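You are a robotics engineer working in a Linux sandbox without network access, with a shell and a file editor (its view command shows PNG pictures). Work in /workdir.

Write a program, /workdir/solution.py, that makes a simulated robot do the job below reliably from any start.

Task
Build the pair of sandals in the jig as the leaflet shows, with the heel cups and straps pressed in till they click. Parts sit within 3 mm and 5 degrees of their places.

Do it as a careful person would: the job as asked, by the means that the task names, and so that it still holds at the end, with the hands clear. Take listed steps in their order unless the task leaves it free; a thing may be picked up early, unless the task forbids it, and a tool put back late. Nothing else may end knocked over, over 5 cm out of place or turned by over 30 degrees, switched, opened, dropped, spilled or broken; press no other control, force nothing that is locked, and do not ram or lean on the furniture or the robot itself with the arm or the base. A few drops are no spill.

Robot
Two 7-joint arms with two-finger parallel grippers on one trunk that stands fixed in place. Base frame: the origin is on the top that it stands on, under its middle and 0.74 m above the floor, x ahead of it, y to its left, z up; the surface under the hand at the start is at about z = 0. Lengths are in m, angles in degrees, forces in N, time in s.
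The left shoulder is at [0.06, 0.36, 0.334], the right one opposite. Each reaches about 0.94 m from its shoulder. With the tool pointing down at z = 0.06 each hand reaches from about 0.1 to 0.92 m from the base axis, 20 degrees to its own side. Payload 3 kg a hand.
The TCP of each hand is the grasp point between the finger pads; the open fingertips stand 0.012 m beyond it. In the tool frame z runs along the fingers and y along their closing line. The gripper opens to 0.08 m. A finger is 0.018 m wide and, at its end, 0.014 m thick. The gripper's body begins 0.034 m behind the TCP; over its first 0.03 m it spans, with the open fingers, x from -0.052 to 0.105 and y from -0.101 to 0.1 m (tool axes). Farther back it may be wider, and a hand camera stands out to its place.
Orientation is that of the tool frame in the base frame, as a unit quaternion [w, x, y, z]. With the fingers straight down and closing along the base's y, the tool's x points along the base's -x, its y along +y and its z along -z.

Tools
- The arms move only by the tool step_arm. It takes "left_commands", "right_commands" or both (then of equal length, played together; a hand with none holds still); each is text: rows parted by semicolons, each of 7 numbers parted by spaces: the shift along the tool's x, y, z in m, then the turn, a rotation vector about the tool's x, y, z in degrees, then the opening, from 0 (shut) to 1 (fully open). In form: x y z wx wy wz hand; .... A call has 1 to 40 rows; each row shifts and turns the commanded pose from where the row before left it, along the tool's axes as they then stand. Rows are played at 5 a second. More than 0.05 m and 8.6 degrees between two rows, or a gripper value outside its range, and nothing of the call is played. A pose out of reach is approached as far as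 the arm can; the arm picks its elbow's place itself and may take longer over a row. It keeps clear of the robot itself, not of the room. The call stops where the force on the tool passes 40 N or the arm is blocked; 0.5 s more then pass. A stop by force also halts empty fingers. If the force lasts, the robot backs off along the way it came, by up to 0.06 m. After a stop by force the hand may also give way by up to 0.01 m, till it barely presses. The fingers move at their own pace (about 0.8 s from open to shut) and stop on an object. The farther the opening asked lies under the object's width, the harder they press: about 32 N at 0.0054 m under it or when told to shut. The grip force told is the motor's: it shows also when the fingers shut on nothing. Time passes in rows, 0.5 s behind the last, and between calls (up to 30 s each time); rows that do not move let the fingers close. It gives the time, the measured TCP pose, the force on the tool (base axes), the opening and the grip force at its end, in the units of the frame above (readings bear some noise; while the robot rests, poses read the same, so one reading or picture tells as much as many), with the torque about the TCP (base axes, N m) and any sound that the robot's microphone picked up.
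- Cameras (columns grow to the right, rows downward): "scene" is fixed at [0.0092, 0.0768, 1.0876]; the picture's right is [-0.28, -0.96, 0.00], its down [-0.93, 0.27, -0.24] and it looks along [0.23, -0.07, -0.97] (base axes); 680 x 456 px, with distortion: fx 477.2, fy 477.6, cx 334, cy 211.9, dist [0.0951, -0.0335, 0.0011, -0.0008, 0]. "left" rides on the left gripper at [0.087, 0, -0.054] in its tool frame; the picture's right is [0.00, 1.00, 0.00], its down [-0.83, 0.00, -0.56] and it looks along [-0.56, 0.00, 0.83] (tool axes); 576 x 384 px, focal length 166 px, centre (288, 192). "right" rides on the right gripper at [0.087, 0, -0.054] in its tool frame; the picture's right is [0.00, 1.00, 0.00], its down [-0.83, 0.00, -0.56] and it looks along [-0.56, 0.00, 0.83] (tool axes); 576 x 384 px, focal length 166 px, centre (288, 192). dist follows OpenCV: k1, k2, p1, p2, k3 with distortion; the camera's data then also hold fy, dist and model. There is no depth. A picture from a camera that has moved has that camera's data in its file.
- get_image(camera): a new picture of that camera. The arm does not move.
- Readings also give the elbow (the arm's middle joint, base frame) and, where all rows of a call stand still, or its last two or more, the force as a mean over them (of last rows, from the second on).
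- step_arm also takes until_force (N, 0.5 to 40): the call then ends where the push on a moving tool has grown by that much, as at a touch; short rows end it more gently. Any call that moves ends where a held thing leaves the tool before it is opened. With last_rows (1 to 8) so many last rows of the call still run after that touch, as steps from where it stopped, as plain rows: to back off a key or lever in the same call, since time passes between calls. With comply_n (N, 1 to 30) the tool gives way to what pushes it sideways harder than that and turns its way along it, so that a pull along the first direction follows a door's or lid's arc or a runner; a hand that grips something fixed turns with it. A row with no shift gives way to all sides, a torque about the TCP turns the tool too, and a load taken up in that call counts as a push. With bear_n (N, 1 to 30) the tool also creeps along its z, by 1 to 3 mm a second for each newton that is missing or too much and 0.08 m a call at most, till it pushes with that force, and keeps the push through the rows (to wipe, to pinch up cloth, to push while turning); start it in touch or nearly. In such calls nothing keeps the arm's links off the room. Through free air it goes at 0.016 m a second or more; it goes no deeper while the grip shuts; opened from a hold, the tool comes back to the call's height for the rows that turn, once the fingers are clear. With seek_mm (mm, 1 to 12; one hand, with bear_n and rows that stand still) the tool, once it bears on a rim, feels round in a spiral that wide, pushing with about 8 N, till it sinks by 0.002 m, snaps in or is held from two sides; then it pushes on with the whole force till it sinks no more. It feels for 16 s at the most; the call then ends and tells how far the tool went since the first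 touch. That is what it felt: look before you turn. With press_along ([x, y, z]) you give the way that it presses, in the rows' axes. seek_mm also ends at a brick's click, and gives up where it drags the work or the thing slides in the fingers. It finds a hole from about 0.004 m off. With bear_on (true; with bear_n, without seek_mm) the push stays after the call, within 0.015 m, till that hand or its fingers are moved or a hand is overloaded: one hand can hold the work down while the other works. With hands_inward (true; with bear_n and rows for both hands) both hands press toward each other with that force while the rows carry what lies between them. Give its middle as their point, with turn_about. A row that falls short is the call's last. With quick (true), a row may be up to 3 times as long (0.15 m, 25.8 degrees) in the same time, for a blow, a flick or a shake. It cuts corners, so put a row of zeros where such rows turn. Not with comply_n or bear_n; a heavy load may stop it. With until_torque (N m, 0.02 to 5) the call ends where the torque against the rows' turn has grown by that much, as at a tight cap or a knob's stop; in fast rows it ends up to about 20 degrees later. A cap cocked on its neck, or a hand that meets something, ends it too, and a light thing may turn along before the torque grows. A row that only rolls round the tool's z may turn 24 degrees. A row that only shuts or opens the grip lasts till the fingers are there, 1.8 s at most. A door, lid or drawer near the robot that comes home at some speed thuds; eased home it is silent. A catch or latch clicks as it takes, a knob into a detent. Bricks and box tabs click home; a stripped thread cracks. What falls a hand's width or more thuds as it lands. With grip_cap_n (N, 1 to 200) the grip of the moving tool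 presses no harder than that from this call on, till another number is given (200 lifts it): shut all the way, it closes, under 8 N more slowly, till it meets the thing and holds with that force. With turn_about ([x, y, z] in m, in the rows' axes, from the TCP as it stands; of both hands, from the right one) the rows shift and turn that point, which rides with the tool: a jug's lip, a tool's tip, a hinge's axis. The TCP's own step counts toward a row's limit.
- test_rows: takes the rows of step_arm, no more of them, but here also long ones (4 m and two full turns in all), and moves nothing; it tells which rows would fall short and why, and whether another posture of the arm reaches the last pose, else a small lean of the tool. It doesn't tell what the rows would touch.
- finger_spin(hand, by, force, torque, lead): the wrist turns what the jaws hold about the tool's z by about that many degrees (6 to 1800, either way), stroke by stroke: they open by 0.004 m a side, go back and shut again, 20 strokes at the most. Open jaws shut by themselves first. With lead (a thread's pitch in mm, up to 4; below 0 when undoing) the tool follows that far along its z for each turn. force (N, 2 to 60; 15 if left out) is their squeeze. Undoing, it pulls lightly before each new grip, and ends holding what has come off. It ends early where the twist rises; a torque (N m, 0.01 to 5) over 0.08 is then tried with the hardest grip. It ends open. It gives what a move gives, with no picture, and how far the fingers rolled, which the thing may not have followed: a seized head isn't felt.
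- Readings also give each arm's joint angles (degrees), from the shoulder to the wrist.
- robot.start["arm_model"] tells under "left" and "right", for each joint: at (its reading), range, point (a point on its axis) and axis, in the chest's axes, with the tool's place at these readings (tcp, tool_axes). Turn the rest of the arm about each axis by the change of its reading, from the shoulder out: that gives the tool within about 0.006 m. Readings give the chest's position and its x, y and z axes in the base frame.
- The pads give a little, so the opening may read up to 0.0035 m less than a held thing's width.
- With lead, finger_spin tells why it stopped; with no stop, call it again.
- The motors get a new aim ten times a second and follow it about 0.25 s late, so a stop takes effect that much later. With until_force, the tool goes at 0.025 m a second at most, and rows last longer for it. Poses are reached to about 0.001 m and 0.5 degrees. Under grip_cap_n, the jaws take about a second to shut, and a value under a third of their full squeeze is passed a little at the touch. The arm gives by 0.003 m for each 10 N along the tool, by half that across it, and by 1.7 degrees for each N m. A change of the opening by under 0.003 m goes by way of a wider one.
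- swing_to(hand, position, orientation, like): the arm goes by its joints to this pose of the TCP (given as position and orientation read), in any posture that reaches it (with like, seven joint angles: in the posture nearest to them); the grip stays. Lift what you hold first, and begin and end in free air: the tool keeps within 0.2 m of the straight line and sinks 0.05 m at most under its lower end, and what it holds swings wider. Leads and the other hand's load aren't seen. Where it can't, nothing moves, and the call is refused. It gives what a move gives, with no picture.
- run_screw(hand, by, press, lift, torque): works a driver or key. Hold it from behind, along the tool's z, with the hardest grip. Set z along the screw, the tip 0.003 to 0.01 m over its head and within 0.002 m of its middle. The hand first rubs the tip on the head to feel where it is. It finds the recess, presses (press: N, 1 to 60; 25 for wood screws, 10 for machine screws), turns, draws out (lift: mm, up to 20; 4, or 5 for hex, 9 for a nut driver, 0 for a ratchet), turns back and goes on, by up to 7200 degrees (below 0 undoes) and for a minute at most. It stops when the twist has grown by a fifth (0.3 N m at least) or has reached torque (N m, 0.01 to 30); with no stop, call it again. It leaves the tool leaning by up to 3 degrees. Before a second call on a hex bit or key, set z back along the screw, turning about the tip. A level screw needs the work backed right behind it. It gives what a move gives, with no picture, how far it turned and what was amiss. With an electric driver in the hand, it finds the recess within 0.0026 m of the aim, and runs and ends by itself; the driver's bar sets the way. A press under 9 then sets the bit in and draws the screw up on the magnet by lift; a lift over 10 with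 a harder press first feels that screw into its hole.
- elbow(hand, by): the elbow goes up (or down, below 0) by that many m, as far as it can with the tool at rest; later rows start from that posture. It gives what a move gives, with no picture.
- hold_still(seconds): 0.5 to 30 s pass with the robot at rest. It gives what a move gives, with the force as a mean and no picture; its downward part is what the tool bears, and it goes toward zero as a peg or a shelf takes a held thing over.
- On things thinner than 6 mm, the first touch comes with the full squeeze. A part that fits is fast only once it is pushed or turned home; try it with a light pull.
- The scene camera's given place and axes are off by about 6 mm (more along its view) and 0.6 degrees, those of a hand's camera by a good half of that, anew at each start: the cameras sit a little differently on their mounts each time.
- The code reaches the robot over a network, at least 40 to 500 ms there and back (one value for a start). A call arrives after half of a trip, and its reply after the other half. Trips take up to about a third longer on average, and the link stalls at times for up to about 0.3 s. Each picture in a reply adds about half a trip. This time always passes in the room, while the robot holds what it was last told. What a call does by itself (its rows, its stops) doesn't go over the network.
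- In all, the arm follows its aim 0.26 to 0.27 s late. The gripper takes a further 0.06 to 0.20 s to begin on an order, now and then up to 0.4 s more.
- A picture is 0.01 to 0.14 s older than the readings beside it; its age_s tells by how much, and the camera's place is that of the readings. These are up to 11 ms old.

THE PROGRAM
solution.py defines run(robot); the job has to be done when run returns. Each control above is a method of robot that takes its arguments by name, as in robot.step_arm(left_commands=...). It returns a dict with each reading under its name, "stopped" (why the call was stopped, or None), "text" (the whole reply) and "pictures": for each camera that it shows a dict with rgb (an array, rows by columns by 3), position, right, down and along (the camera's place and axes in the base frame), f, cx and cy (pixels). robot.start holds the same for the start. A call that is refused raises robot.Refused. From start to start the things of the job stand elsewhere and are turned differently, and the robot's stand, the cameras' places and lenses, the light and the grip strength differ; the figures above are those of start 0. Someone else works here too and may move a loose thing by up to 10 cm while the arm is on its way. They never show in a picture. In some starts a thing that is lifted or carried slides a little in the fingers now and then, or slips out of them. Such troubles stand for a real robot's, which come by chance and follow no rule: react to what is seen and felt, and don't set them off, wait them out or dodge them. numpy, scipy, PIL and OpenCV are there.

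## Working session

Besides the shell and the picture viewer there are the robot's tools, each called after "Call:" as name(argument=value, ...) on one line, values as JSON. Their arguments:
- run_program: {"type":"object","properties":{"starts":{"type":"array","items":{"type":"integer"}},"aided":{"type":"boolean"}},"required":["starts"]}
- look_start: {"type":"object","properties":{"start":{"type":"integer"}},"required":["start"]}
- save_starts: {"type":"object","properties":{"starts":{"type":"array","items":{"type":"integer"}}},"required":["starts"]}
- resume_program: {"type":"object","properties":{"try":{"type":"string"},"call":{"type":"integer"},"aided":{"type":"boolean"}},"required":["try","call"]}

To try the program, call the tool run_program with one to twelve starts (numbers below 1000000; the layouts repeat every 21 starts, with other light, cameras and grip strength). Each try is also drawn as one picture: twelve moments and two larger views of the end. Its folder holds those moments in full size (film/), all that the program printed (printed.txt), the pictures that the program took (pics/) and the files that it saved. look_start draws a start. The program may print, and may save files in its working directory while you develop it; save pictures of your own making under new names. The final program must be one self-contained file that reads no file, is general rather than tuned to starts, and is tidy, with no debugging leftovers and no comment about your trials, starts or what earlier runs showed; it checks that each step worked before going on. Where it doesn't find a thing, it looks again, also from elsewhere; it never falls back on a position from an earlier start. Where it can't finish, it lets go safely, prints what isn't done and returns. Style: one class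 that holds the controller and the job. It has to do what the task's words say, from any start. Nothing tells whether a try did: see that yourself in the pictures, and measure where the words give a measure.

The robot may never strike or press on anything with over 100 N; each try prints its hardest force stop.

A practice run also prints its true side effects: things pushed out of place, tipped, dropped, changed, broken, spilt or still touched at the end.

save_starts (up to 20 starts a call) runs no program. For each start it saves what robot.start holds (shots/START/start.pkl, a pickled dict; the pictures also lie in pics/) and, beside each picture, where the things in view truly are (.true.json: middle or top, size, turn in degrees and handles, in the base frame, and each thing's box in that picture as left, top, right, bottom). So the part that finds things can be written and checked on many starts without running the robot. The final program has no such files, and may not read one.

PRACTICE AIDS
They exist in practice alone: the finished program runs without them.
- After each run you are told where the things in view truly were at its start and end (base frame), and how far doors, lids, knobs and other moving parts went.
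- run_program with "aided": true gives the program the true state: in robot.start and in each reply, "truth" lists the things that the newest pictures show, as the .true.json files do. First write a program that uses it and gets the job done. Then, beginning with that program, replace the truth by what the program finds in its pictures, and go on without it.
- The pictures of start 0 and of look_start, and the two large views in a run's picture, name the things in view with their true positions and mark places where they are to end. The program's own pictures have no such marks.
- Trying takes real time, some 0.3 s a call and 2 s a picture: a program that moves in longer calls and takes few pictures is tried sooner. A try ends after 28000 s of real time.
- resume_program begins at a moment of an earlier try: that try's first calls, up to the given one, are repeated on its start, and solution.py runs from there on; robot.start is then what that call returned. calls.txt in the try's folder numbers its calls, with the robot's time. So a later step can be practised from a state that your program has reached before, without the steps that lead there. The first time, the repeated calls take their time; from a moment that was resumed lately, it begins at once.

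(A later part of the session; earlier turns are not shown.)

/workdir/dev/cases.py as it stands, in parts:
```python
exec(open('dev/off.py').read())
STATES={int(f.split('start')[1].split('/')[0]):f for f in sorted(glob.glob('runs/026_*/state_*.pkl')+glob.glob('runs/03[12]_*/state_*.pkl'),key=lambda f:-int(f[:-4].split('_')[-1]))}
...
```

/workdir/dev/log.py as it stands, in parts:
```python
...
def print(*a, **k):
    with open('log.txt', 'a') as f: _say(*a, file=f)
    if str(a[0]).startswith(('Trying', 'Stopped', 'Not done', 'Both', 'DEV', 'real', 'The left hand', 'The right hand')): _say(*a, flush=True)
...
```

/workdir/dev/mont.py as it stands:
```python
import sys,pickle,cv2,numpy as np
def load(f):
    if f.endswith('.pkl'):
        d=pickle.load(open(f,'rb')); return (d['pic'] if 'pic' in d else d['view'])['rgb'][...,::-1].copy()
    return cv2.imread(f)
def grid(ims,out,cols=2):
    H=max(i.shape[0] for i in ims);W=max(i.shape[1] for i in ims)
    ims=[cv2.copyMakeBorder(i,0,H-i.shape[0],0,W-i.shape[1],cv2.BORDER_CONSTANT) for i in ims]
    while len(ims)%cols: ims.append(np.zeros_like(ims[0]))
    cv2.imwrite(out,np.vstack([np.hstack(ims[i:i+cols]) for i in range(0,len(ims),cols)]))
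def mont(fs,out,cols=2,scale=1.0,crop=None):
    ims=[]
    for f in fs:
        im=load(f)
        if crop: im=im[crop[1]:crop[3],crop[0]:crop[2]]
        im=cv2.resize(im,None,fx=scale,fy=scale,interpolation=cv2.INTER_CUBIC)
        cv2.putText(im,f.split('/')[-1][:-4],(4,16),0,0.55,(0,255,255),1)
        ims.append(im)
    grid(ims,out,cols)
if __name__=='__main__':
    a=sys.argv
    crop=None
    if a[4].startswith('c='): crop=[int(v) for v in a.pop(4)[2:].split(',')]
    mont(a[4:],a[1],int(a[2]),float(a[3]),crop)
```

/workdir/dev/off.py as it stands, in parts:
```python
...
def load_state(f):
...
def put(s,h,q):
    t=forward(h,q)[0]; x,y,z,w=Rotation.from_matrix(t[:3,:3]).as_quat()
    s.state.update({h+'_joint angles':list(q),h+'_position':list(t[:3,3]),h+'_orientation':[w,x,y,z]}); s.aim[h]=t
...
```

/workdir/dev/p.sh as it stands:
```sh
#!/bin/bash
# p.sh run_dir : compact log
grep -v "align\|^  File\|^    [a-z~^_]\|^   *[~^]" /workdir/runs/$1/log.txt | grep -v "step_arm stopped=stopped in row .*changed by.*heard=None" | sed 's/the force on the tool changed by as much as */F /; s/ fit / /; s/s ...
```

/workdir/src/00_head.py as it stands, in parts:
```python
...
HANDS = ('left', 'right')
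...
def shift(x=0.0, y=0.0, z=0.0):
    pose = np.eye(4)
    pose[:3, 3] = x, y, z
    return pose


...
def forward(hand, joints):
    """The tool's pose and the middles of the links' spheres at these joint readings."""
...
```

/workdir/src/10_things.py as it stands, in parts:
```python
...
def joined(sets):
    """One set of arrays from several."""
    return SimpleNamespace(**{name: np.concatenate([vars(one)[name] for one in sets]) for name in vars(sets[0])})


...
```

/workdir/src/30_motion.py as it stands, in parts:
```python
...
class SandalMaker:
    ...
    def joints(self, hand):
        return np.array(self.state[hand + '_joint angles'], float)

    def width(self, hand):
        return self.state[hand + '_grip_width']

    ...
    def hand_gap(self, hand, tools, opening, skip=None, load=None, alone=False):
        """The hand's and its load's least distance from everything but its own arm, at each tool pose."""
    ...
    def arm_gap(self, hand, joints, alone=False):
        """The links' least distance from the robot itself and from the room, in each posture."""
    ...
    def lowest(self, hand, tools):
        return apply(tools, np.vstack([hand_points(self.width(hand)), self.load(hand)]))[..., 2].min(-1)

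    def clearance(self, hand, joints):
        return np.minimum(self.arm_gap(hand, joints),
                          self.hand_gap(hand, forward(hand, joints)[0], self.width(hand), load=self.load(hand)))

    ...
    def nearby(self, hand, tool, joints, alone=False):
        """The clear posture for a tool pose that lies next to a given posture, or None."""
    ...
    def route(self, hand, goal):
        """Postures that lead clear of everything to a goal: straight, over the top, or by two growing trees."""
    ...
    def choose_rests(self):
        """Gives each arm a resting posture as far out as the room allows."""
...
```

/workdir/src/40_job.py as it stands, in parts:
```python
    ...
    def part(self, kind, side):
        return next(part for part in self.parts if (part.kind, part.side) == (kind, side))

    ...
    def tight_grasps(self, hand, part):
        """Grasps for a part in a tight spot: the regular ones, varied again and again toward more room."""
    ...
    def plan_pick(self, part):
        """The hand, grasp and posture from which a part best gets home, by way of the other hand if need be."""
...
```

```bash
cd /workdir; export OMP_NUM_THREADS=1 OPENBLAS_NUM_THREADS=1; ls runs/032_start15/state* runs/032_start16/state* runs/032_start1/state* runs/032_start2/state* runs/032_start9/state*; cat > /tmp/r1.py <<'E'
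exec(open('dev/off.py').read())
f,kind,side=sys.argv[1:4]
s=load_state(f); s.choose_rests()
p=s.part(kind,side)
print('rests',s.rests, 'joints',[s.joints(h) for h in HANDS])
for h in HANDS: put(s,h,s.rests[h])
p.grasps=joined([p.grasps]+[s.tight_grasps(h,p) for h in HANDS])
plan=s.plan_pick(p)
h=plan.hand; q=plan.before
s.state[h+'_grip_width']=p.grasps.openings[plan.index]
print(h,q,'arm',s.arm_gap(h,q[None])*1e3,'alone',s.arm_gap(h,q[None],True)*1e3,'hand',s.hand_gap(h,forward(h,q)[0],s.width(h))*1e3,'alone',s.hand_gap(h,forward(h,q)[0],s.width(h),alone=True)*1e3, 'lowest',s.lowest(h,forward(h,q)[0]))
print('start clearance',s.clearance(h,s.joints(h)[None]))
for rise in (.01,.02,.03,.05,.1):
    r=s.nearby(h,shift(z=rise)@forward(h,q)[0],q)
    print(rise,r,None if r is None else (s.arm_gap(h,r[None])*1e3,s.hand_gap(h,forward(h,r)[0],s.width(h))*1e3))
t=time.time(); print(s.route(h,q),time.time()-t)
E
python3 /tmp/r1.py runs/032_start15/state_276.pkl 'heel cup' left & python3 /tmp/r1.py runs/032_start16/state_372.pkl 'instep strap' right; wait
```

```text
runs/032_start1/state_107.pkl
runs/032_start1/state_135.pkl
runs/032_start1/state_162.pkl
runs/032_start1/state_191.pkl
runs/032_start1/state_222.pkl
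runs/032_start1/state_257.pkl
runs/032_start1/state_289.pkl
runs/032_start1/state_324.pkl
runs/032_start1/state_383.pkl
runs/032_start1/state_447.pkl
runs/032_start1/state_499.pkl
runs/032_start1/state_52.pkl
runs/032_start1/state_575.pkl
runs/032_start1/state_76.pkl
runs/032_start15/state_104.pkl
runs/032_start15/state_131.pkl
runs/032_start15/state_156.pkl
runs/032_start15/state_184.pkl
runs/032_start15/state_210.pkl
runs/032_start15/state_244.pkl
runs/032_start15/state_276.pkl
runs/032_start15/state_51.pkl
runs/032_start15/state_77.pkl
runs/032_start16/state_113.pkl
runs/032_start16/state_145.pkl
runs/032_start16/state_172.pkl
runs/032_start16/state_205.pkl
runs/032_start16/state_231.pkl
runs/032_start16/state_264.pkl
runs/032_start16/state_295.pkl
runs/032_start16/state_337.pkl
runs/032_start16/state_372.pkl
runs/032_start16/state_49.pkl
runs/032_start16/state_80.pkl
runs/032_start2/state_104.pkl
runs/032_start2/state_133.pkl
runs/032_start2/state_162.pkl
runs/032_start2/state_193.pkl
runs/032_start2/state_222.pkl
runs/032_start2/state_255.pkl
runs/032_start2/state_295.pkl
runs/032_start2/state_330.pkl
runs/032_start2/state_369.pkl
runs/032_start2/state_423.pkl
runs/032_start2/state_47.pkl
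runs/032_start2/state_477.pkl
runs/032_start2/state_71.pkl
runs/032_start9/state_109.pkl
runs/032_start9/state_135.pkl
runs/032_start9/state_163.pkl
runs/032_start9/state_195.pkl
runs/032_start9/state_230.pkl
runs/032_start9/state_273.pkl
runs/032_start9/state_305.pkl
runs/032_start9/state_49.pkl
runs/032_start9/state_79.pkl
rests {'left': array([-15., -25.,   0., 150.,   0.,  55.,   0.]), 'right': array([-15., -25.,   0., 150.,   0.,  55.,   0.])} joints [array([ 42.7,  15.8,  16.1, 139.6, -10.3,  25.5, -12.5]), array([  5.3,  13.7,   4.2, 140.8,  46.4,  76.1,  45.1])]
pick plan right 477 326.64206738287436 onward 83.3800942625514 width 0.010459845885634422 tool z [-0.53  0.02 -0.85]
right [  45.82   83.42   62.12   49.01  -33.08   75.65 -131.  ] arm [-5.95] alone [38.05] hand [19.76] alone [19.76] lowest 0.05401180697645052
start clearance [0.07]
0.01 None None
0.02 None None
0.03 None None
0.05 None None
0.1 None None
None 7.8217613697052
rests {'left': array([-15., -25.,   0., 150.,   0.,  55.,   0.]), 'right': array([  0., -25.,   0., 150.,   0.,  55.,   0.])} joints [array([ 11.5, -17. ,  11.3, 168.3,  78.7,  47.5, -74.7]), array([ 26.2,   9.3,  25.9, 151.9, -61.4,  18.8, -69.7])]
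pick plan left 910 318.10903607691125 onward inf width 0.004104055464267731 tool z [-0.27 -0.28 -0.92]
left [ 43.96  69.94  43.54  70.5  -28.08  42.11 -51.  ] arm [-8.13] alone [46.46] hand [16.23] alone [16.23] lowest 0.043144733410065694
start clearance [0.1]
0.01 None None
0.02 None None
0.03 None None
0.05 None None
0.1 None None
None 6.398423194885254
```

```bash
cd /workdir; for s in 1; do echo "=== $s"; dev/p.sh 032_start$s 200 | awk '/==== .*(cup|strap)/{p=1} p' | grep -v "lowered\|pushed" | cut -c1-150; done
```

```text
=== 1
==== left heel cup from call 289
 538 c294 f064 left heel cup 0.8191 doubt 0.5481 moved 0.8587 [-182.9 223. 17.3 -0.3 0.8 -31.8]
 538 c294 pick plan right 260 98.68 onward 21.8 width 0.007233 tool z [-0.2739 0.0058 -0.9617]
 550 c299 f065 left heel cup 0.7149 doubt 0.8387 moved 1.116 [-182.8 222.3 17.4 -0.1 1.1 -32.5]
 557 c302 gripped right 0.0066 0.007233 [-0.0003 -0. 0.0002 0.0028 -0.0001 0.0017] [-0.5, -0.2, 0.3]
 562 c305 f066 left heel cup 0.8423 doubt 0.7817 moved 1.878 [-181.9 220.9 81.8 0.3 0.5 -30.2]
 570 c312 f067 left heel cup 0.7062 doubt 0.6265 moved 1.056 [-65.9 50.4 77.4 0.3 0.4 0.9]
 570 c312 f068 left footbed 0.8099 doubt 0.3716 moved 0.7917 [0.9 51.7 36. -0. 0.1 0.5]
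 574 c315 f069 left heel cup 0.5854 doubt 0.7049 moved 0.4888 [-65.2 50.5 62.6 -0. 0.1 0.8]
 574 c315 f070 left footbed 0.7732 doubt 0.4255 moved 0.2044 [0.8 51.8 35.9 -0.1 -0. 0.4]
 c320 step_arm stopped=row 5 (right hand): F heard=S
 590 c324 f071 left heel cup 0.5919 doubt 0.4691 moved 1.339 [-65.8 51.7 40.9 -0.1 0. 0.6]
The left heel cup is in place.
==== right heel cup from call 324
 600 c329 f072 right heel cup 0.8605 doubt 0.4344 moved 1.053 [-157.5 -468.4 17.7 0.1 0.9 -112.8]
 600 c329 pick plan right 248 167.3 onward 34.34 width 0.007797 tool z [-0.1642 0.2169 -0.9623]
Trying again: the right arm found no way to its goal.
 travel:1127 <- pick:1517 <- complete:1789
 600 c329 pick plan right 242 171 onward 44.9 width 0.007797 tool z [-0.1642 0.2169 -0.9623]
 616 c334 f073 right heel cup 0.8333 doubt 0.6092 moved 0.6999 [-157.9 -468.6 17.6 0.3 0.4 -112.6]
 621 c337 gripped right 0.0078 0.007797 [0.0006 -0.0005 0.0001 -0.003 0.0031 -0.0046] [-0.5, 0.1, 1.5]
 625 c340 f074 right heel cup 0.8829 doubt 0.7919 moved 0.6693 [-157.2 -469.5 43.8 0.7 0.6 -112.2]
Trying again: the right arm found no way to its goal.
 travel:1127 <- place:1646 <- complete:1777
Trying again: the right arm found no way to its goal.
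 travel:1127 <- place:1646 <- complete:1777
Trying again: the right arm found no way to its goal.
 travel:1127 <- place:1646 <- complete:1777
Trying again: the right arm found no way to its goal.
 travel:1127 <- place:1646 <- complete:1777
Trying again: the right arm found no way to its goal.
 travel:1127 <- place:1646 <- complete:1777
Trying again: the right arm found no way to its goal.
 travel:1127 <- place:1646 <- complete:1777
Trying again: the right arm found no way to its goal.
 travel:1127 <- place:1646 <- complete:1777
Trying again: the right arm found no way to its goal.
 travel:1127 <- place:1646 <- complete:1777
 654 c351 f075 right heel cup 0.7522 doubt 0.631 moved 0.6071 [-66.3 -52.8 75.8 0.3 0.1 0.1]
 654 c351 f076 right footbed 0.8505 doubt 0.3091 moved 0.7563 [0.1 -52.8 35.6 0.1 -0. 0.1]
 661 c356 f077 right heel cup 0.667 doubt 0.7071 moved 1.084 [-66.4 -52. 61.8 -0.1 0.9 0.1]
 661 c356 f078 right footbed 0.8293 doubt 0.3627 moved 0.3392 [-0.1 -53. 35.7 0.1 0. 0. ]
 669 c361 f079 right heel cup 0.5739 doubt 0.5436 moved 0.6313 [-65.8 -52.3 41.1 0.1 0. -0.2]
 669 c361 f080 right heel cup 0.6153 doubt 0.7351 moved 1.898 [-66.1 -52.9 42.8 0.1 0.1 0.2]
 699 c373 f081 right heel cup 0.7255 doubt 0.47 moved 2.536 [-65.7 -52.5 42.1 0.3 -0.4 -0.6]
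 c378 step_arm stopped=row 8 (left hand): F w heard=S
 712 c378 touched 0.2517
 714 c379 standing 0.1518
 717 c383 f082 right heel cup 0.6557 doubt 0.5892 moved 0.6476 [-65.7 -52.5 40.4 0.1 0. -0.1]
The right heel cup is in place.
==== left instep strap from call 383
 730 c388 f083 left instep strap 0.8274 doubt 0.3901 moved 0.4412 [-175.8 9. 14.3 -41.6 71.9 33.1]
 730 c388 pick plan right 536 307.3 onward inf width 0.007361 tool z [0.4452 -0.1105 -0.8886]
 746 c393 f084 left instep strap 0.885 doubt 0.5545 moved 0.5695 [-176.1 8.7 14.4 -41.7 72.1 33.4]
 751 c396 gripped right 0.0054 0.007361 [-0.0002 -0.0003 0.0005 0.0022 0.0019 0.0031] [0.0, 0.6, 1.2]
 756 c399 f085 left instep strap 0.6673 doubt 1.074 moved 3.564 [-178.4 9.4 78.8 -39.7 72. 31.4]
 756 c399 offers 220 130.3
 776 c407 f086 left instep strap 0.7892 doubt 0.3343 moved 2.38 [-5.4 43.7 139.8 -16.3 83.7 121.8]
 776 c407 pick plan left 228 97.48 onward 27.21 width 0.02 tool z [-0.3807 -0.9227 0.0612]
Trying again: the left arm found no way to its goal.
 travel:1127 <- pick:1517 <- complete:1781
 786 c408 offers 214 136.8
 811 c417 f087 left instep strap 0.8304 doubt 0.3164 moved 1.149 [-18.1 91.6 150.4 -54.8 60.9 99.7]
 811 c417 pick plan left 302 85.13 onward 27.46 width 0.02 tool z [-0.318 -0.9337 -0.1644]
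 822 c421 f088 left instep strap 0.8641 doubt 0.2531 moved 0.5299 [-18.3 91.2 150.6 -54.9 61.1 99.6]
 829 c424 gripped left 0.0196 0.02 [-0.0004 -0.0005 0.0003 -0.0008 0. -0.0039] [-0.2, 0.0, 0.8]
 833 c427 f089 left instep strap 0.8621 doubt 1.309 moved 1.383 [-17.8 90.4 150.2 -54.5 61.3 99.4]
Trying again: the right hand finds no place to look from.
 look:1228 <- place:1650 <- complete:1777
 862 c439 f090 left instep strap 0.8068 doubt 0.9841 moved 0.7604 [11.7 56.5 77.5 0.1 -0.1 0.1]
 862 c439 f091 left footbed 0.7797 doubt 0.5286 moved 1.012 [0.8 52.4 35.3 0. -0. 0.5]
 866 c442 f092 left instep strap 0.8181 doubt 1.083 moved 0.5568 [11.7 56.7 61.5 -0.2 -0.1 0.5]
 866 c442 f093 left footbed 0.7797 doubt 0.5329 moved 0.5338 [0.9 52.9 35.2 0.1 -0.1 0.5]
 c443 step_arm stopped=None heard=S
 876 c447 f094 left instep strap 0.7973 doubt 0.5097 moved 0.6443 [11.3 56.6 40.1 0.1 -0.1 0.7]
The left instep strap is in place.
==== right instep strap from call 447
 893 c454 f095 right instep strap 0.7896 doubt 0.3736 moved 1.18 [-186.3 -100.8 10.1 -67.2 70.7 67.4]
 893 c454 pick plan left 431 275.4 onward inf width 0.0037 tool z [0.0426 0.2544 -0.9662]
 914 c460 f096 right instep strap 0.6494 doubt 0.6485 moved 0.7534 [-186. -100.9 9.6 -67.3 70.7 67.3]
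 921 c463 gripped left 0.0035 0.0037 [0.0005 -0.0001 -0.0004 -0.004 0.0031 0.0031] [0.5, -0.1, 0.9]
 926 c466 f097 right instep strap 0.7391 doubt 0.5714 moved 1.831 [-185.2 -101.3 71.1 -68.4 70.7 67.1]
 926 c466 offers 197 143.9
 942 c471 f098 right instep strap 0.7712 doubt 0.3606 moved 2.784 [-4.2 28.8 182.8 3.5 57.9 -113.3]
 942 c471 pick plan right 181 71.56 onward 51.98 width 0.02 tool z [0.2864 0.281 -0.916 ]
 952 c475 f099 right instep strap 0.7724 doubt 0.4259 moved 0.6011 [-4.4 28.6 182.5 3.2 58. -113.4]
 959 c478 gripped right 0.0197 0.02 [-0.0009 0.0003 0. -0.0009 0.0043 -0.001 ] [0.1, 1.1, 1.2]
 963 c481 f100 right instep strap 0.9092 doubt 0.9845 moved 1.108 [-5.2 28.4 182.6 3. 58.6 -112.4]
 980 c490 f101 right instep strap 0.788 doubt 0.8256 moved 1.559 [10.7 -56.3 76.1 1.2 -0.1 -0.3]
 980 c490 f102 right footbed 0.7932 doubt 0.291 moved 0.3921 [0.2 -53.1 35.8 -0. 0. 0.1]
 984 c493 f103 right instep strap 0.7806 doubt 0.8425 moved 0.3361 [11.6 -57. 62.2 0.2 -0.1 0.4]
 984 c493 f104 right footbed 0.7959 doubt 0.3111 moved 0.3173 [0.4 -53.2 35.7 -0. -0. 0. ]
 c495 step_arm stopped=row 6 (right hand): F heard=S
 996 c499 f105 right instep strap 0.6395 doubt 0.5085 moved 0.8618 [10.8 -56.7 41.1 -0. -0. 0.3]
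The right instep strap is in place.
==== right toe strap from call 499
 1014 c507 f106 right toe strap 0.8759 doubt 0.7862 moved 0.804 [-175.8 -337.8 18. 0.4 -0.2 -5. ]
 1014 c507 pick plan left 836 266.1 onward 73.77 width 0.07053 tool z [-0.3945 0.0352 -0.9182]
 1052 c513 f107 right toe strap 0.5462 doubt 1.053 moved 1.647 [-176.3 -336.9 17.5 0.2 -0.2 -6.1]
 1058 c516 gripped left 0.0695 0.07053 [-0.001 0.0005 0.0006 0.0026 0.003 -0.0033] [-0.4, 0.1, 0.1]
 1063 c519 f108 right toe strap 0.4982 doubt 0.7258 moved 4.341 [-178.3 -337.5 81. 0.7 2.1 -3.7]
 1079 c526 f109 right toe strap 0.5201 doubt 0.6936 moved 4.153 [-178. -337.5 81. 0.9 2.4 -3.7]
 1118 c540 f110 right toe strap 0.7505 doubt 0.4495 moved 1.051 [52. -51. 77.1 -0.1 -1.1 1.1]
 1118 c540 f111 right footbed 0.8015 doubt 0.4482 moved 0.6951 [-0.2 -53.3 35.7 0. -0. 0.1]
 1122 c543 f112 right toe strap 0.7309 doubt 0.4739 moved 1.063 [51.3 -50.8 62.2 -0.8 0.5 0.6]
 1122 c543 f113 right footbed 0.7557 doubt 0.4459 moved 0.3263 [-0.3 -53.2 35.8 0. -0.1 0.2]
 1128 c548 f114 right toe strap 0.7327 doubt 0.4812 moved 1.215 [51.4 -51.5 61.7 -0.4 -0.5 0.1]
 1128 c548 f115 right footbed 0.7317 doubt 0.4531 moved 0.1725 [-0.2 -53.1 35.9 0. -0.1 0.2]
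 1148 c561 f116 right toe strap 0.6158 doubt 0.4628 moved 1.437 [52.2 -51.9 41.9 0.1 -0.1 0.3]
 1148 c561 f117 right toe strap 0.6686 doubt 0.7609 moved 1.187 [51.2 -51.6 43. 0.2 0.8 0.7]
 c570 step_arm stopped=row 8 (left hand): F w heard=S
 1176 c570 touched 1.001
 1178 c571 standing 0.4014
 1181 c575 f118 right toe strap 0.7951 doubt 0.459 moved 1.087 [52. -51.9 41.2 0. -0.1 0.6]
The right toe strap is in place.
==== left toe strap from call 575
 1194 c580 f119 left toe strap 0.7855 doubt 0.5056 moved 3.135 [-111.4 482.7 18.5 0.3 -1.5 -14.7]
 1194 c580 pick plan left 105 94.76 onward 46.87 width 0.02 tool z [-0.1051 -0.4826 -0.8695]
 1214 c584 f120 left toe strap 0.8444 doubt 0.7671 moved 1.001 [-111.2 482.3 18.2 0.2 -1.4 -15.6]
 1222 c588 gripped left 0.0199 0.02 [-0. -0.0007 -0.0006 0.0022 0.0021 0.0011] [0.1, 0.5, -1.4]
 1226 c591 f121 left toe strap 0.887 doubt 2.12 moved 1.706 [-110.9 481.3 80.6 0.9 -0.8 -15.9]
Trying again: the right hand finds no place to look from.
 look:1228 <- place:1650 <- complete:1777
DEV STOP too many troubles
real 1657 s, cpu 349 s
```

```bash
cd /workdir; for s in 9; do echo "=== $s"; dev/p.sh 032_start$s 200 | awk '/==== .*(cup|strap)/{p=1} p' | head -90 | cut -c1-170; done
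```

```text
=== 9
==== left heel cup from call 305
 545 c316 f068 left heel cup 0.4728 doubt 2.412 moved 214.4 [-198.5 30.6 19.8 11.3 -71.4 143.5]
 564 c327 f069 left heel cup 0.392 doubt 0.741 moved 212.9 [-200.2 25.2 25.1 -20.8 -23.6 -142.8]
 564 c327 f070 left heel cup 0.5194 doubt 0.795 moved 219.3 [-198.4 19.3 17.7 16.3 -7.5 163.3]
 584 c333 f071 left heel cup 0.5566 doubt 0.516 moved 7.724 [-194.4 18.2 17.8 4.4 -6.5 166.3]
 584 c333 pick plan left 42 64.61 onward 23.03 width 0.0453 tool z [0.2099 0.0183 -0.9776]
 594 c337 f072 left heel cup 0.5335 doubt 0.7881 moved 1.393 [-194.1 17.3 17.6 4.6 -6.2 165.1]
 600 c340 gripped left 0.0482 0.0453 [-0.0001 -0.0003 0.0007 0.002 -0.0033 -0.0041] [0.0, 0.0, 0.1]
 605 c343 f073 left heel cup 0.4934 doubt 0.8878 moved 5.823 [-190.1 16.8 83.2 -1.4 -6.3 165. ]
 611 c347 f074 left heel cup 0.5272 doubt 0.8597 moved 3.351 [-192.5 17.7 81.7 -2.1 -5.3 165.1]
 627 c356 f075 left heel cup 0.628 doubt 0.7778 moved 2.603 [-67.5 53.7 76.7 0.1 1.4 1. ]
 627 c356 f076 left footbed 0.8311 doubt 0.3238 moved 0.8082 [-1.6 53.2 36.1 -0.1 0. 0.6]
 630 c359 f077 left heel cup 0.6131 doubt 0.8051 moved 2.236 [-66.9 51.7 62.4 0.6 -2.2 -0.5]
 630 c359 f078 left footbed 0.8272 doubt 0.3414 moved 0.3428 [-1.5 53. 36.3 -0. 0.1 0.6]
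 634 c362 f079 left heel cup 0.5916 doubt 0.7851 moved 1.512 [-68.2 51.3 62.5 0.2 1.8 0.9]
 634 c362 f080 left footbed 0.8358 doubt 0.3775 moved 0.377 [-1.7 52.8 36.4 -0. 0.1 0.6]
 638 c364 lowered row 4 (left hand): 18.14 [0.0497 -0.2738] [-0.6, 0.1, 0.4] 
 641 c367 lowered row 3 (left hand): 18.04 [0.2495 -0.3743] [0.0, 0.2, 0.8] 
 645 c370 lowered row 4 (left hand): 17.54 [0.952 0.3238] [0.9, 0.2, -0.2] 
 649 c373 lowered row 4 (left hand): 17.14 [-0.6485 0.0286] [0.3, 0.7, 0.7] 
 653 c376 lowered row 5 (left hand): 16.94 [0.9545 1.024 ] [0.4, -0.6, 0.1] 
 657 c379 lowered row 3 (left hand): 16.74 [-1.2514 -1.0695] [0.4, 0.0, 0.9] 
 661 c382 lowered row 3 (left hand): 16.74 [-0.845 1.1293] [-0.2, -0.2, 1.7] 
 665 c385 lowered row 3 (left hand): 17.04 [0.6472 -1.4752] [-0.3, 0.3, -0.3] 
 669 c390 f081 left heel cup 0.6089 doubt 0.6877 moved 2.522 [-65.7 50.4 68.6 -0. -0.3 2.1]
 669 c390 f082 left footbed 0.8778 doubt 0.2857 moved 0.7593 [-1.3 53. 35.9 -0. -0. 0.6]
 673 c393 f083 left heel cup 0.5639 doubt 0.8526 moved 2.564 [-67.6 51.6 63.7 0.3 -1.2 1.1]
 673 c393 f084 left footbed 0.8642 doubt 0.3185 moved 0.1988 [-1.4 52.9 35.9 -0. -0.1 0.7]
 676 c396 f085 left heel cup 0.5667 doubt 0.6799 moved 0.8668 [-67.4 51.9 62.3 0.6 -0.3 1.4]
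 676 c396 f086 left footbed 0.879 doubt 0.3212 moved 0.2392 [-1.2 53. 35.9 -0. -0.1 0.6]
 679 c397 lowered row 4 (left hand): 18.12 [-0.3015 0.2781] [0.4, -0.4, 0.3] 
 683 c400 lowered row 4 (left hand): 18.02 [0.3971 -0.0245] [-0.5, -0.1, 0.7] 
 687 c403 lowered row 3 (left hand): 18.22 [0.6975 -0.0258] [0.3, 0.0, -0.3] 
 690 c406 lowered row 3 (left hand): 18.12 [-0.7023 0.0796] [-0.7, 0.0, -0.2] 
 694 c409 lowered row 3 (left hand): 18.12 [0.7011 0.9743] [0.6, 0.3, 1.0] 
 698 c412 lowered row 3 (left hand): 18.22 [-0.607 -1.2208] [0.5, -0.6, 0.3] 
 702 c415 lowered row 3 (left hand): 18.12 [-1.0973 1.3811] [0.5, 0.5, 1.3] 
 706 c418 lowered row 3 (left hand): 18.32 [0.9947 -0.8269] [-0.2, 0.4, -0.3] 
 715 c426 f087 left heel cup 0.6063 doubt 0.7481 moved 0.7676 [-65.1 50.7 69. 0.9 -0.1 1.6]
 715 c426 f088 left footbed 0.8379 doubt 0.361 moved 0.2718 [-1.1 52.9 36. -0.1 -0.1 0.7]
 719 c429 f089 left heel cup 0.5634 doubt 0.9394 moved 1.919 [-67.8 51.2 63.8 0.2 0.5 0.5]
 719 c429 f090 left footbed 0.8158 doubt 0.4037 moved 0.07794 [-1.1 52.9 36. -0.2 -0.1 0.7]
 722 c432 f091 left heel cup 0.5723 doubt 0.8611 moved 0.8023 [-67.9 52.1 62.3 -0.1 0.1 0.5]
 722 c432 f092 left footbed 0.79 doubt 0.4206 moved 0.2264 [-1.1 52.8 35.9 -0.2 -0.1 0.7]
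 729 c436 lowered row 3 (left hand): 19.83 [-0.4817 0.7363] [0.1, 1.2, 0.0] 
 732 c439 lowered row 3 (left hand): 20.13 [-0.2881 -0.5658] [0.0, -0.6, -0.4] 
 736 c442 lowered row 4 (left hand): 19.92 [2.2135 -0.179 ] [0.4, -1.0, 0.4] 
 740 c445 lowered row 3 (left hand): 20.03 [-0.484 0.2357] [-0.1, 0.5, 0.2] 
 744 c448 lowered row 3 (left hand): 19.63 [0.0188 0.9343] [-0.3, -0.8, 0.8] 
 748 c451 lowered row 3 (left hand): 19.83 [-0.0929 -1.2658] [0.0, 0.7, 0.5] 
 752 c454 lowered row 3 (left hand): 19.74 [-0.8781 1.4389] [-0.2, -0.3, 0.6] 
 756 c457 lowered row 4 (left hand): 19.82 [1.0043 -1.7719] [1.4, 0.0, 0.9] 
Trying again: the heel cup does not go in.
 place:1663 <- complete:1777
 781 c470 f093 left heel cup 0.1812 doubt 0.7394 moved 6.558 [-201.7 78.9 33.5 -5.9 1. -19.8]
 781 c470 f094 left heel cup 0.5732 doubt 0.507 moved 79.21 [-207.8 59.4 25.5 97.3 -57.7 -110.7]
 781 c470 f095 left heel cup 0.8551 doubt 0.4123 moved 142.5 [-283.9 116.9 20.3 -59. -78.6 -68.9]
 791 c472 f096 left heel cup 0.8935 doubt 0.3817 moved 0.4601 [-284. 117.1 20.1 -58.9 -78.4 -68.7]
Trying again: there is no room to grip a heel cup.
 make_room:1556 <- complete:1790
 819 c476 f097 left heel cup 0.843 doubt 0.4979 moved 0.6031 [-284.1 116.9 20. -58.4 -77.8 -68.8]
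Trying again: there is no room to grip a heel cup.
 make_room:1556 <- complete:1790
 850 c481 f098 left heel cup 0.8126 doubt 0.4104 moved 0.4222 [-284.1 116.8 20.2 -58.9 -78. -68.5]
Trying again: there is no room to grip a heel cup.
 make_room:1556 <- complete:1790
 883 c487 f099 left heel cup 0.8473 doubt 0.3854 moved 0.4444 [-284.1 116.8 20.4 -59. -78.5 -68.3]
Trying again: there is no room to grip a heel cup.
 make_room:1556 <- complete:1790
 917 c492 f100 left heel cup 0.8374 doubt 0.4828 moved 0.9958 [-284.4 116.9 19.8 -58.7 -77.9 -68.7]
Trying again: there is no room to grip a heel cup.
 make_room:1556 <- complete:1790
 955 c498 f101 left heel cup 0.8196 doubt 0.6528 moved 0.9151 [-284.3 116.5 20.2 -58.7 -77.2 -68.9]
Trying again: there is no room to grip a heel cup.
 make_room:1556 <- complete:1790
 1002 c508 f102 left heel cup 0.863 doubt 0.3841 moved 1.402 [-284.1 116.8 19.5 -58.9 -78.6 -68.5]
Trying again: there is no room to grip a heel cup.
 make_room:1556 <- complete:1790
 1042 c514 f103 left heel cup 0.8579 doubt 0.4285 moved 0.6919 [-284.3 116.8 20.1 -59.2 -78.5 -68.6]
Trying again: there is no room to grip a heel cup.
 make_room:1556 <- complete:1790
 1085 c521 f104 left heel cup 0.8388 doubt 0.4281 moved 0.4848 [-284.1 117. 20.3 -59.2 -78.8 -68.5]
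Trying again: there is no room to grip a heel cup.
 make_room:1556 <- complete:1790
 1129 c529 f105 left heel cup 0.8499 doubt 0.4487 moved 0.2586 [-284. 117. 20.1 -59.1 -78.8 -68.7]
Trying again: there is no room to grip a heel cup.
 make_room:1556 <- complete:1790
 1170 c535 f106 left heel cup 0.8697 doubt 0.4793 moved 0.7097 [-284. 116.8 20.5 -58.7 -78.3 -68.7]
Trying again: there is no room to grip a heel cup.
 make_room:1556 <- complete:1790
```

```bash
cd /workdir; python3 - <<'E'
import cv2,numpy as np
R='runs/032_start9/'
import glob
print([f.split('/')[-1] for f in sorted(glob.glob(R+'f0[67]*'))])
ims=[cv2.imread(R+'f%03d.jpg'%i) for i in (70,71,72,74,75,79)]
ims=[np.pad(i,((0,0),(0,900-i.shape[1]),(0,0))) for i in ims]
cv2.imwrite('/tmp/a.png',np.hstack([np.vstack(ims[:3]),np.vstack(ims[3:])[:,:600]]))
E
dev/p.sh 032_start9 200 | grep -n "cup" | head -8; sed -n 1,412p src/20_vision.py | grep -n "^def "
```

```text
['f060.jpg', 'f061.jpg', 'f062.jpg', 'f063.jpg', 'f064.jpg', 'f065.jpg', 'f066.jpg', 'f067.jpg', 'f068.jpg', 'f068.pkl', 'f069.jpg', 'f069.pkl', 'f070.jpg', 'f070.pkl', 'f071.jpg', 'f071.pkl', 'f072.jpg', 'f072.pkl', 'f073.jpg', 'f073.pkl', 'f074.jpg', 'f074.pkl', 'f075.jpg', 'f076.jpg', 'f077.jpg', 'f077.pkl', 'f078.jpg', 'f079.jpg', 'f079.pkl']
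17: 97 c49 f014 left heel cup 0.3833 doubt 0.7362 moved 209.1 [-201.6 27.9 21.3 -3.9 -13.5 -153.5]
18: 97 c49 f015 right heel cup 0.3833 doubt 0.7362 moved 209.1 [-201.6 27.9 21.3 -3.9 -13.5 -153.5]
131:==== left heel cup from call 305
132: 545 c316 f068 left heel cup 0.4728 doubt 2.412 moved 214.4 [-198.5 30.6 19.8 11.3 -71.4 143.5]
133: 564 c327 f069 left heel cup 0.392 doubt 0.741 moved 212.9 [-200.2 25.2 25.1 -20.8 -23.6 -142.8]
134: 564 c327 f070 left heel cup 0.5194 doubt 0.795 moved 219.3 [-198.4 19.3 17.7 16.3 -7.5 163.3]
135: 584 c333 f071 left heel cup 0.5566 doubt 0.516 moved 7.724 [-194.4 18.2 17.8 4.4 -6.5 166.3]
137: 594 c337 f072 left heel cup 0.5335 doubt 0.7881 moved 1.393 [-194.1 17.3 17.6 4.6 -6.2 165.1]
5:def make_view(picture, blockers=(), hand=None):
17:def in_camera(view, points):
21:def project(view, points):
30:def hidden(view, points, margin=2):
44:def sample(image, pixels, smooth=cv2.INTER_LINEAR):
52:def silhouette(view, pose, solids, scale=1):
64:def covers(view, parts):
73:def unseen(view, points):
90:def outline(view, model, pose):
109:def edge_terms(view, model, pose, reach):
135:def robust_step(slopes, terms, spread, strayed):
146:def spread_about(frame, spread, pose):
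152:def moved(poses, steps):
160:def agreement(terms):
165:def refine(views, model, pose, reach, spread):
178:def calibrate(views, model, jig, mounts):
196:def colour_mask(view, kind):
223:def at_depth(view, pixels, depth):
229:def patch(view, kind, middle, radius):
246:def pulled(patches, model, poses, scale):
274:def overlap(patches, model, pose):
286:def twins(model, pose):
291:def apart(model, a, b):
297:def nearest(views, point):
304:def unrest(model, poses, bench):
313:def fit_sole(views, model, pose, spread, reaches=(.007, .003)):
324:def fit_leaning_sole(views, model, pose, about):
334:def fit_shaped(views, model, guesses, spread, bench=None):
359:def any_way_up(model, middle):
366:def coloured_spots(views, kind, bench):
385:def search_flat(views, model, frame, extent, yaws):
```

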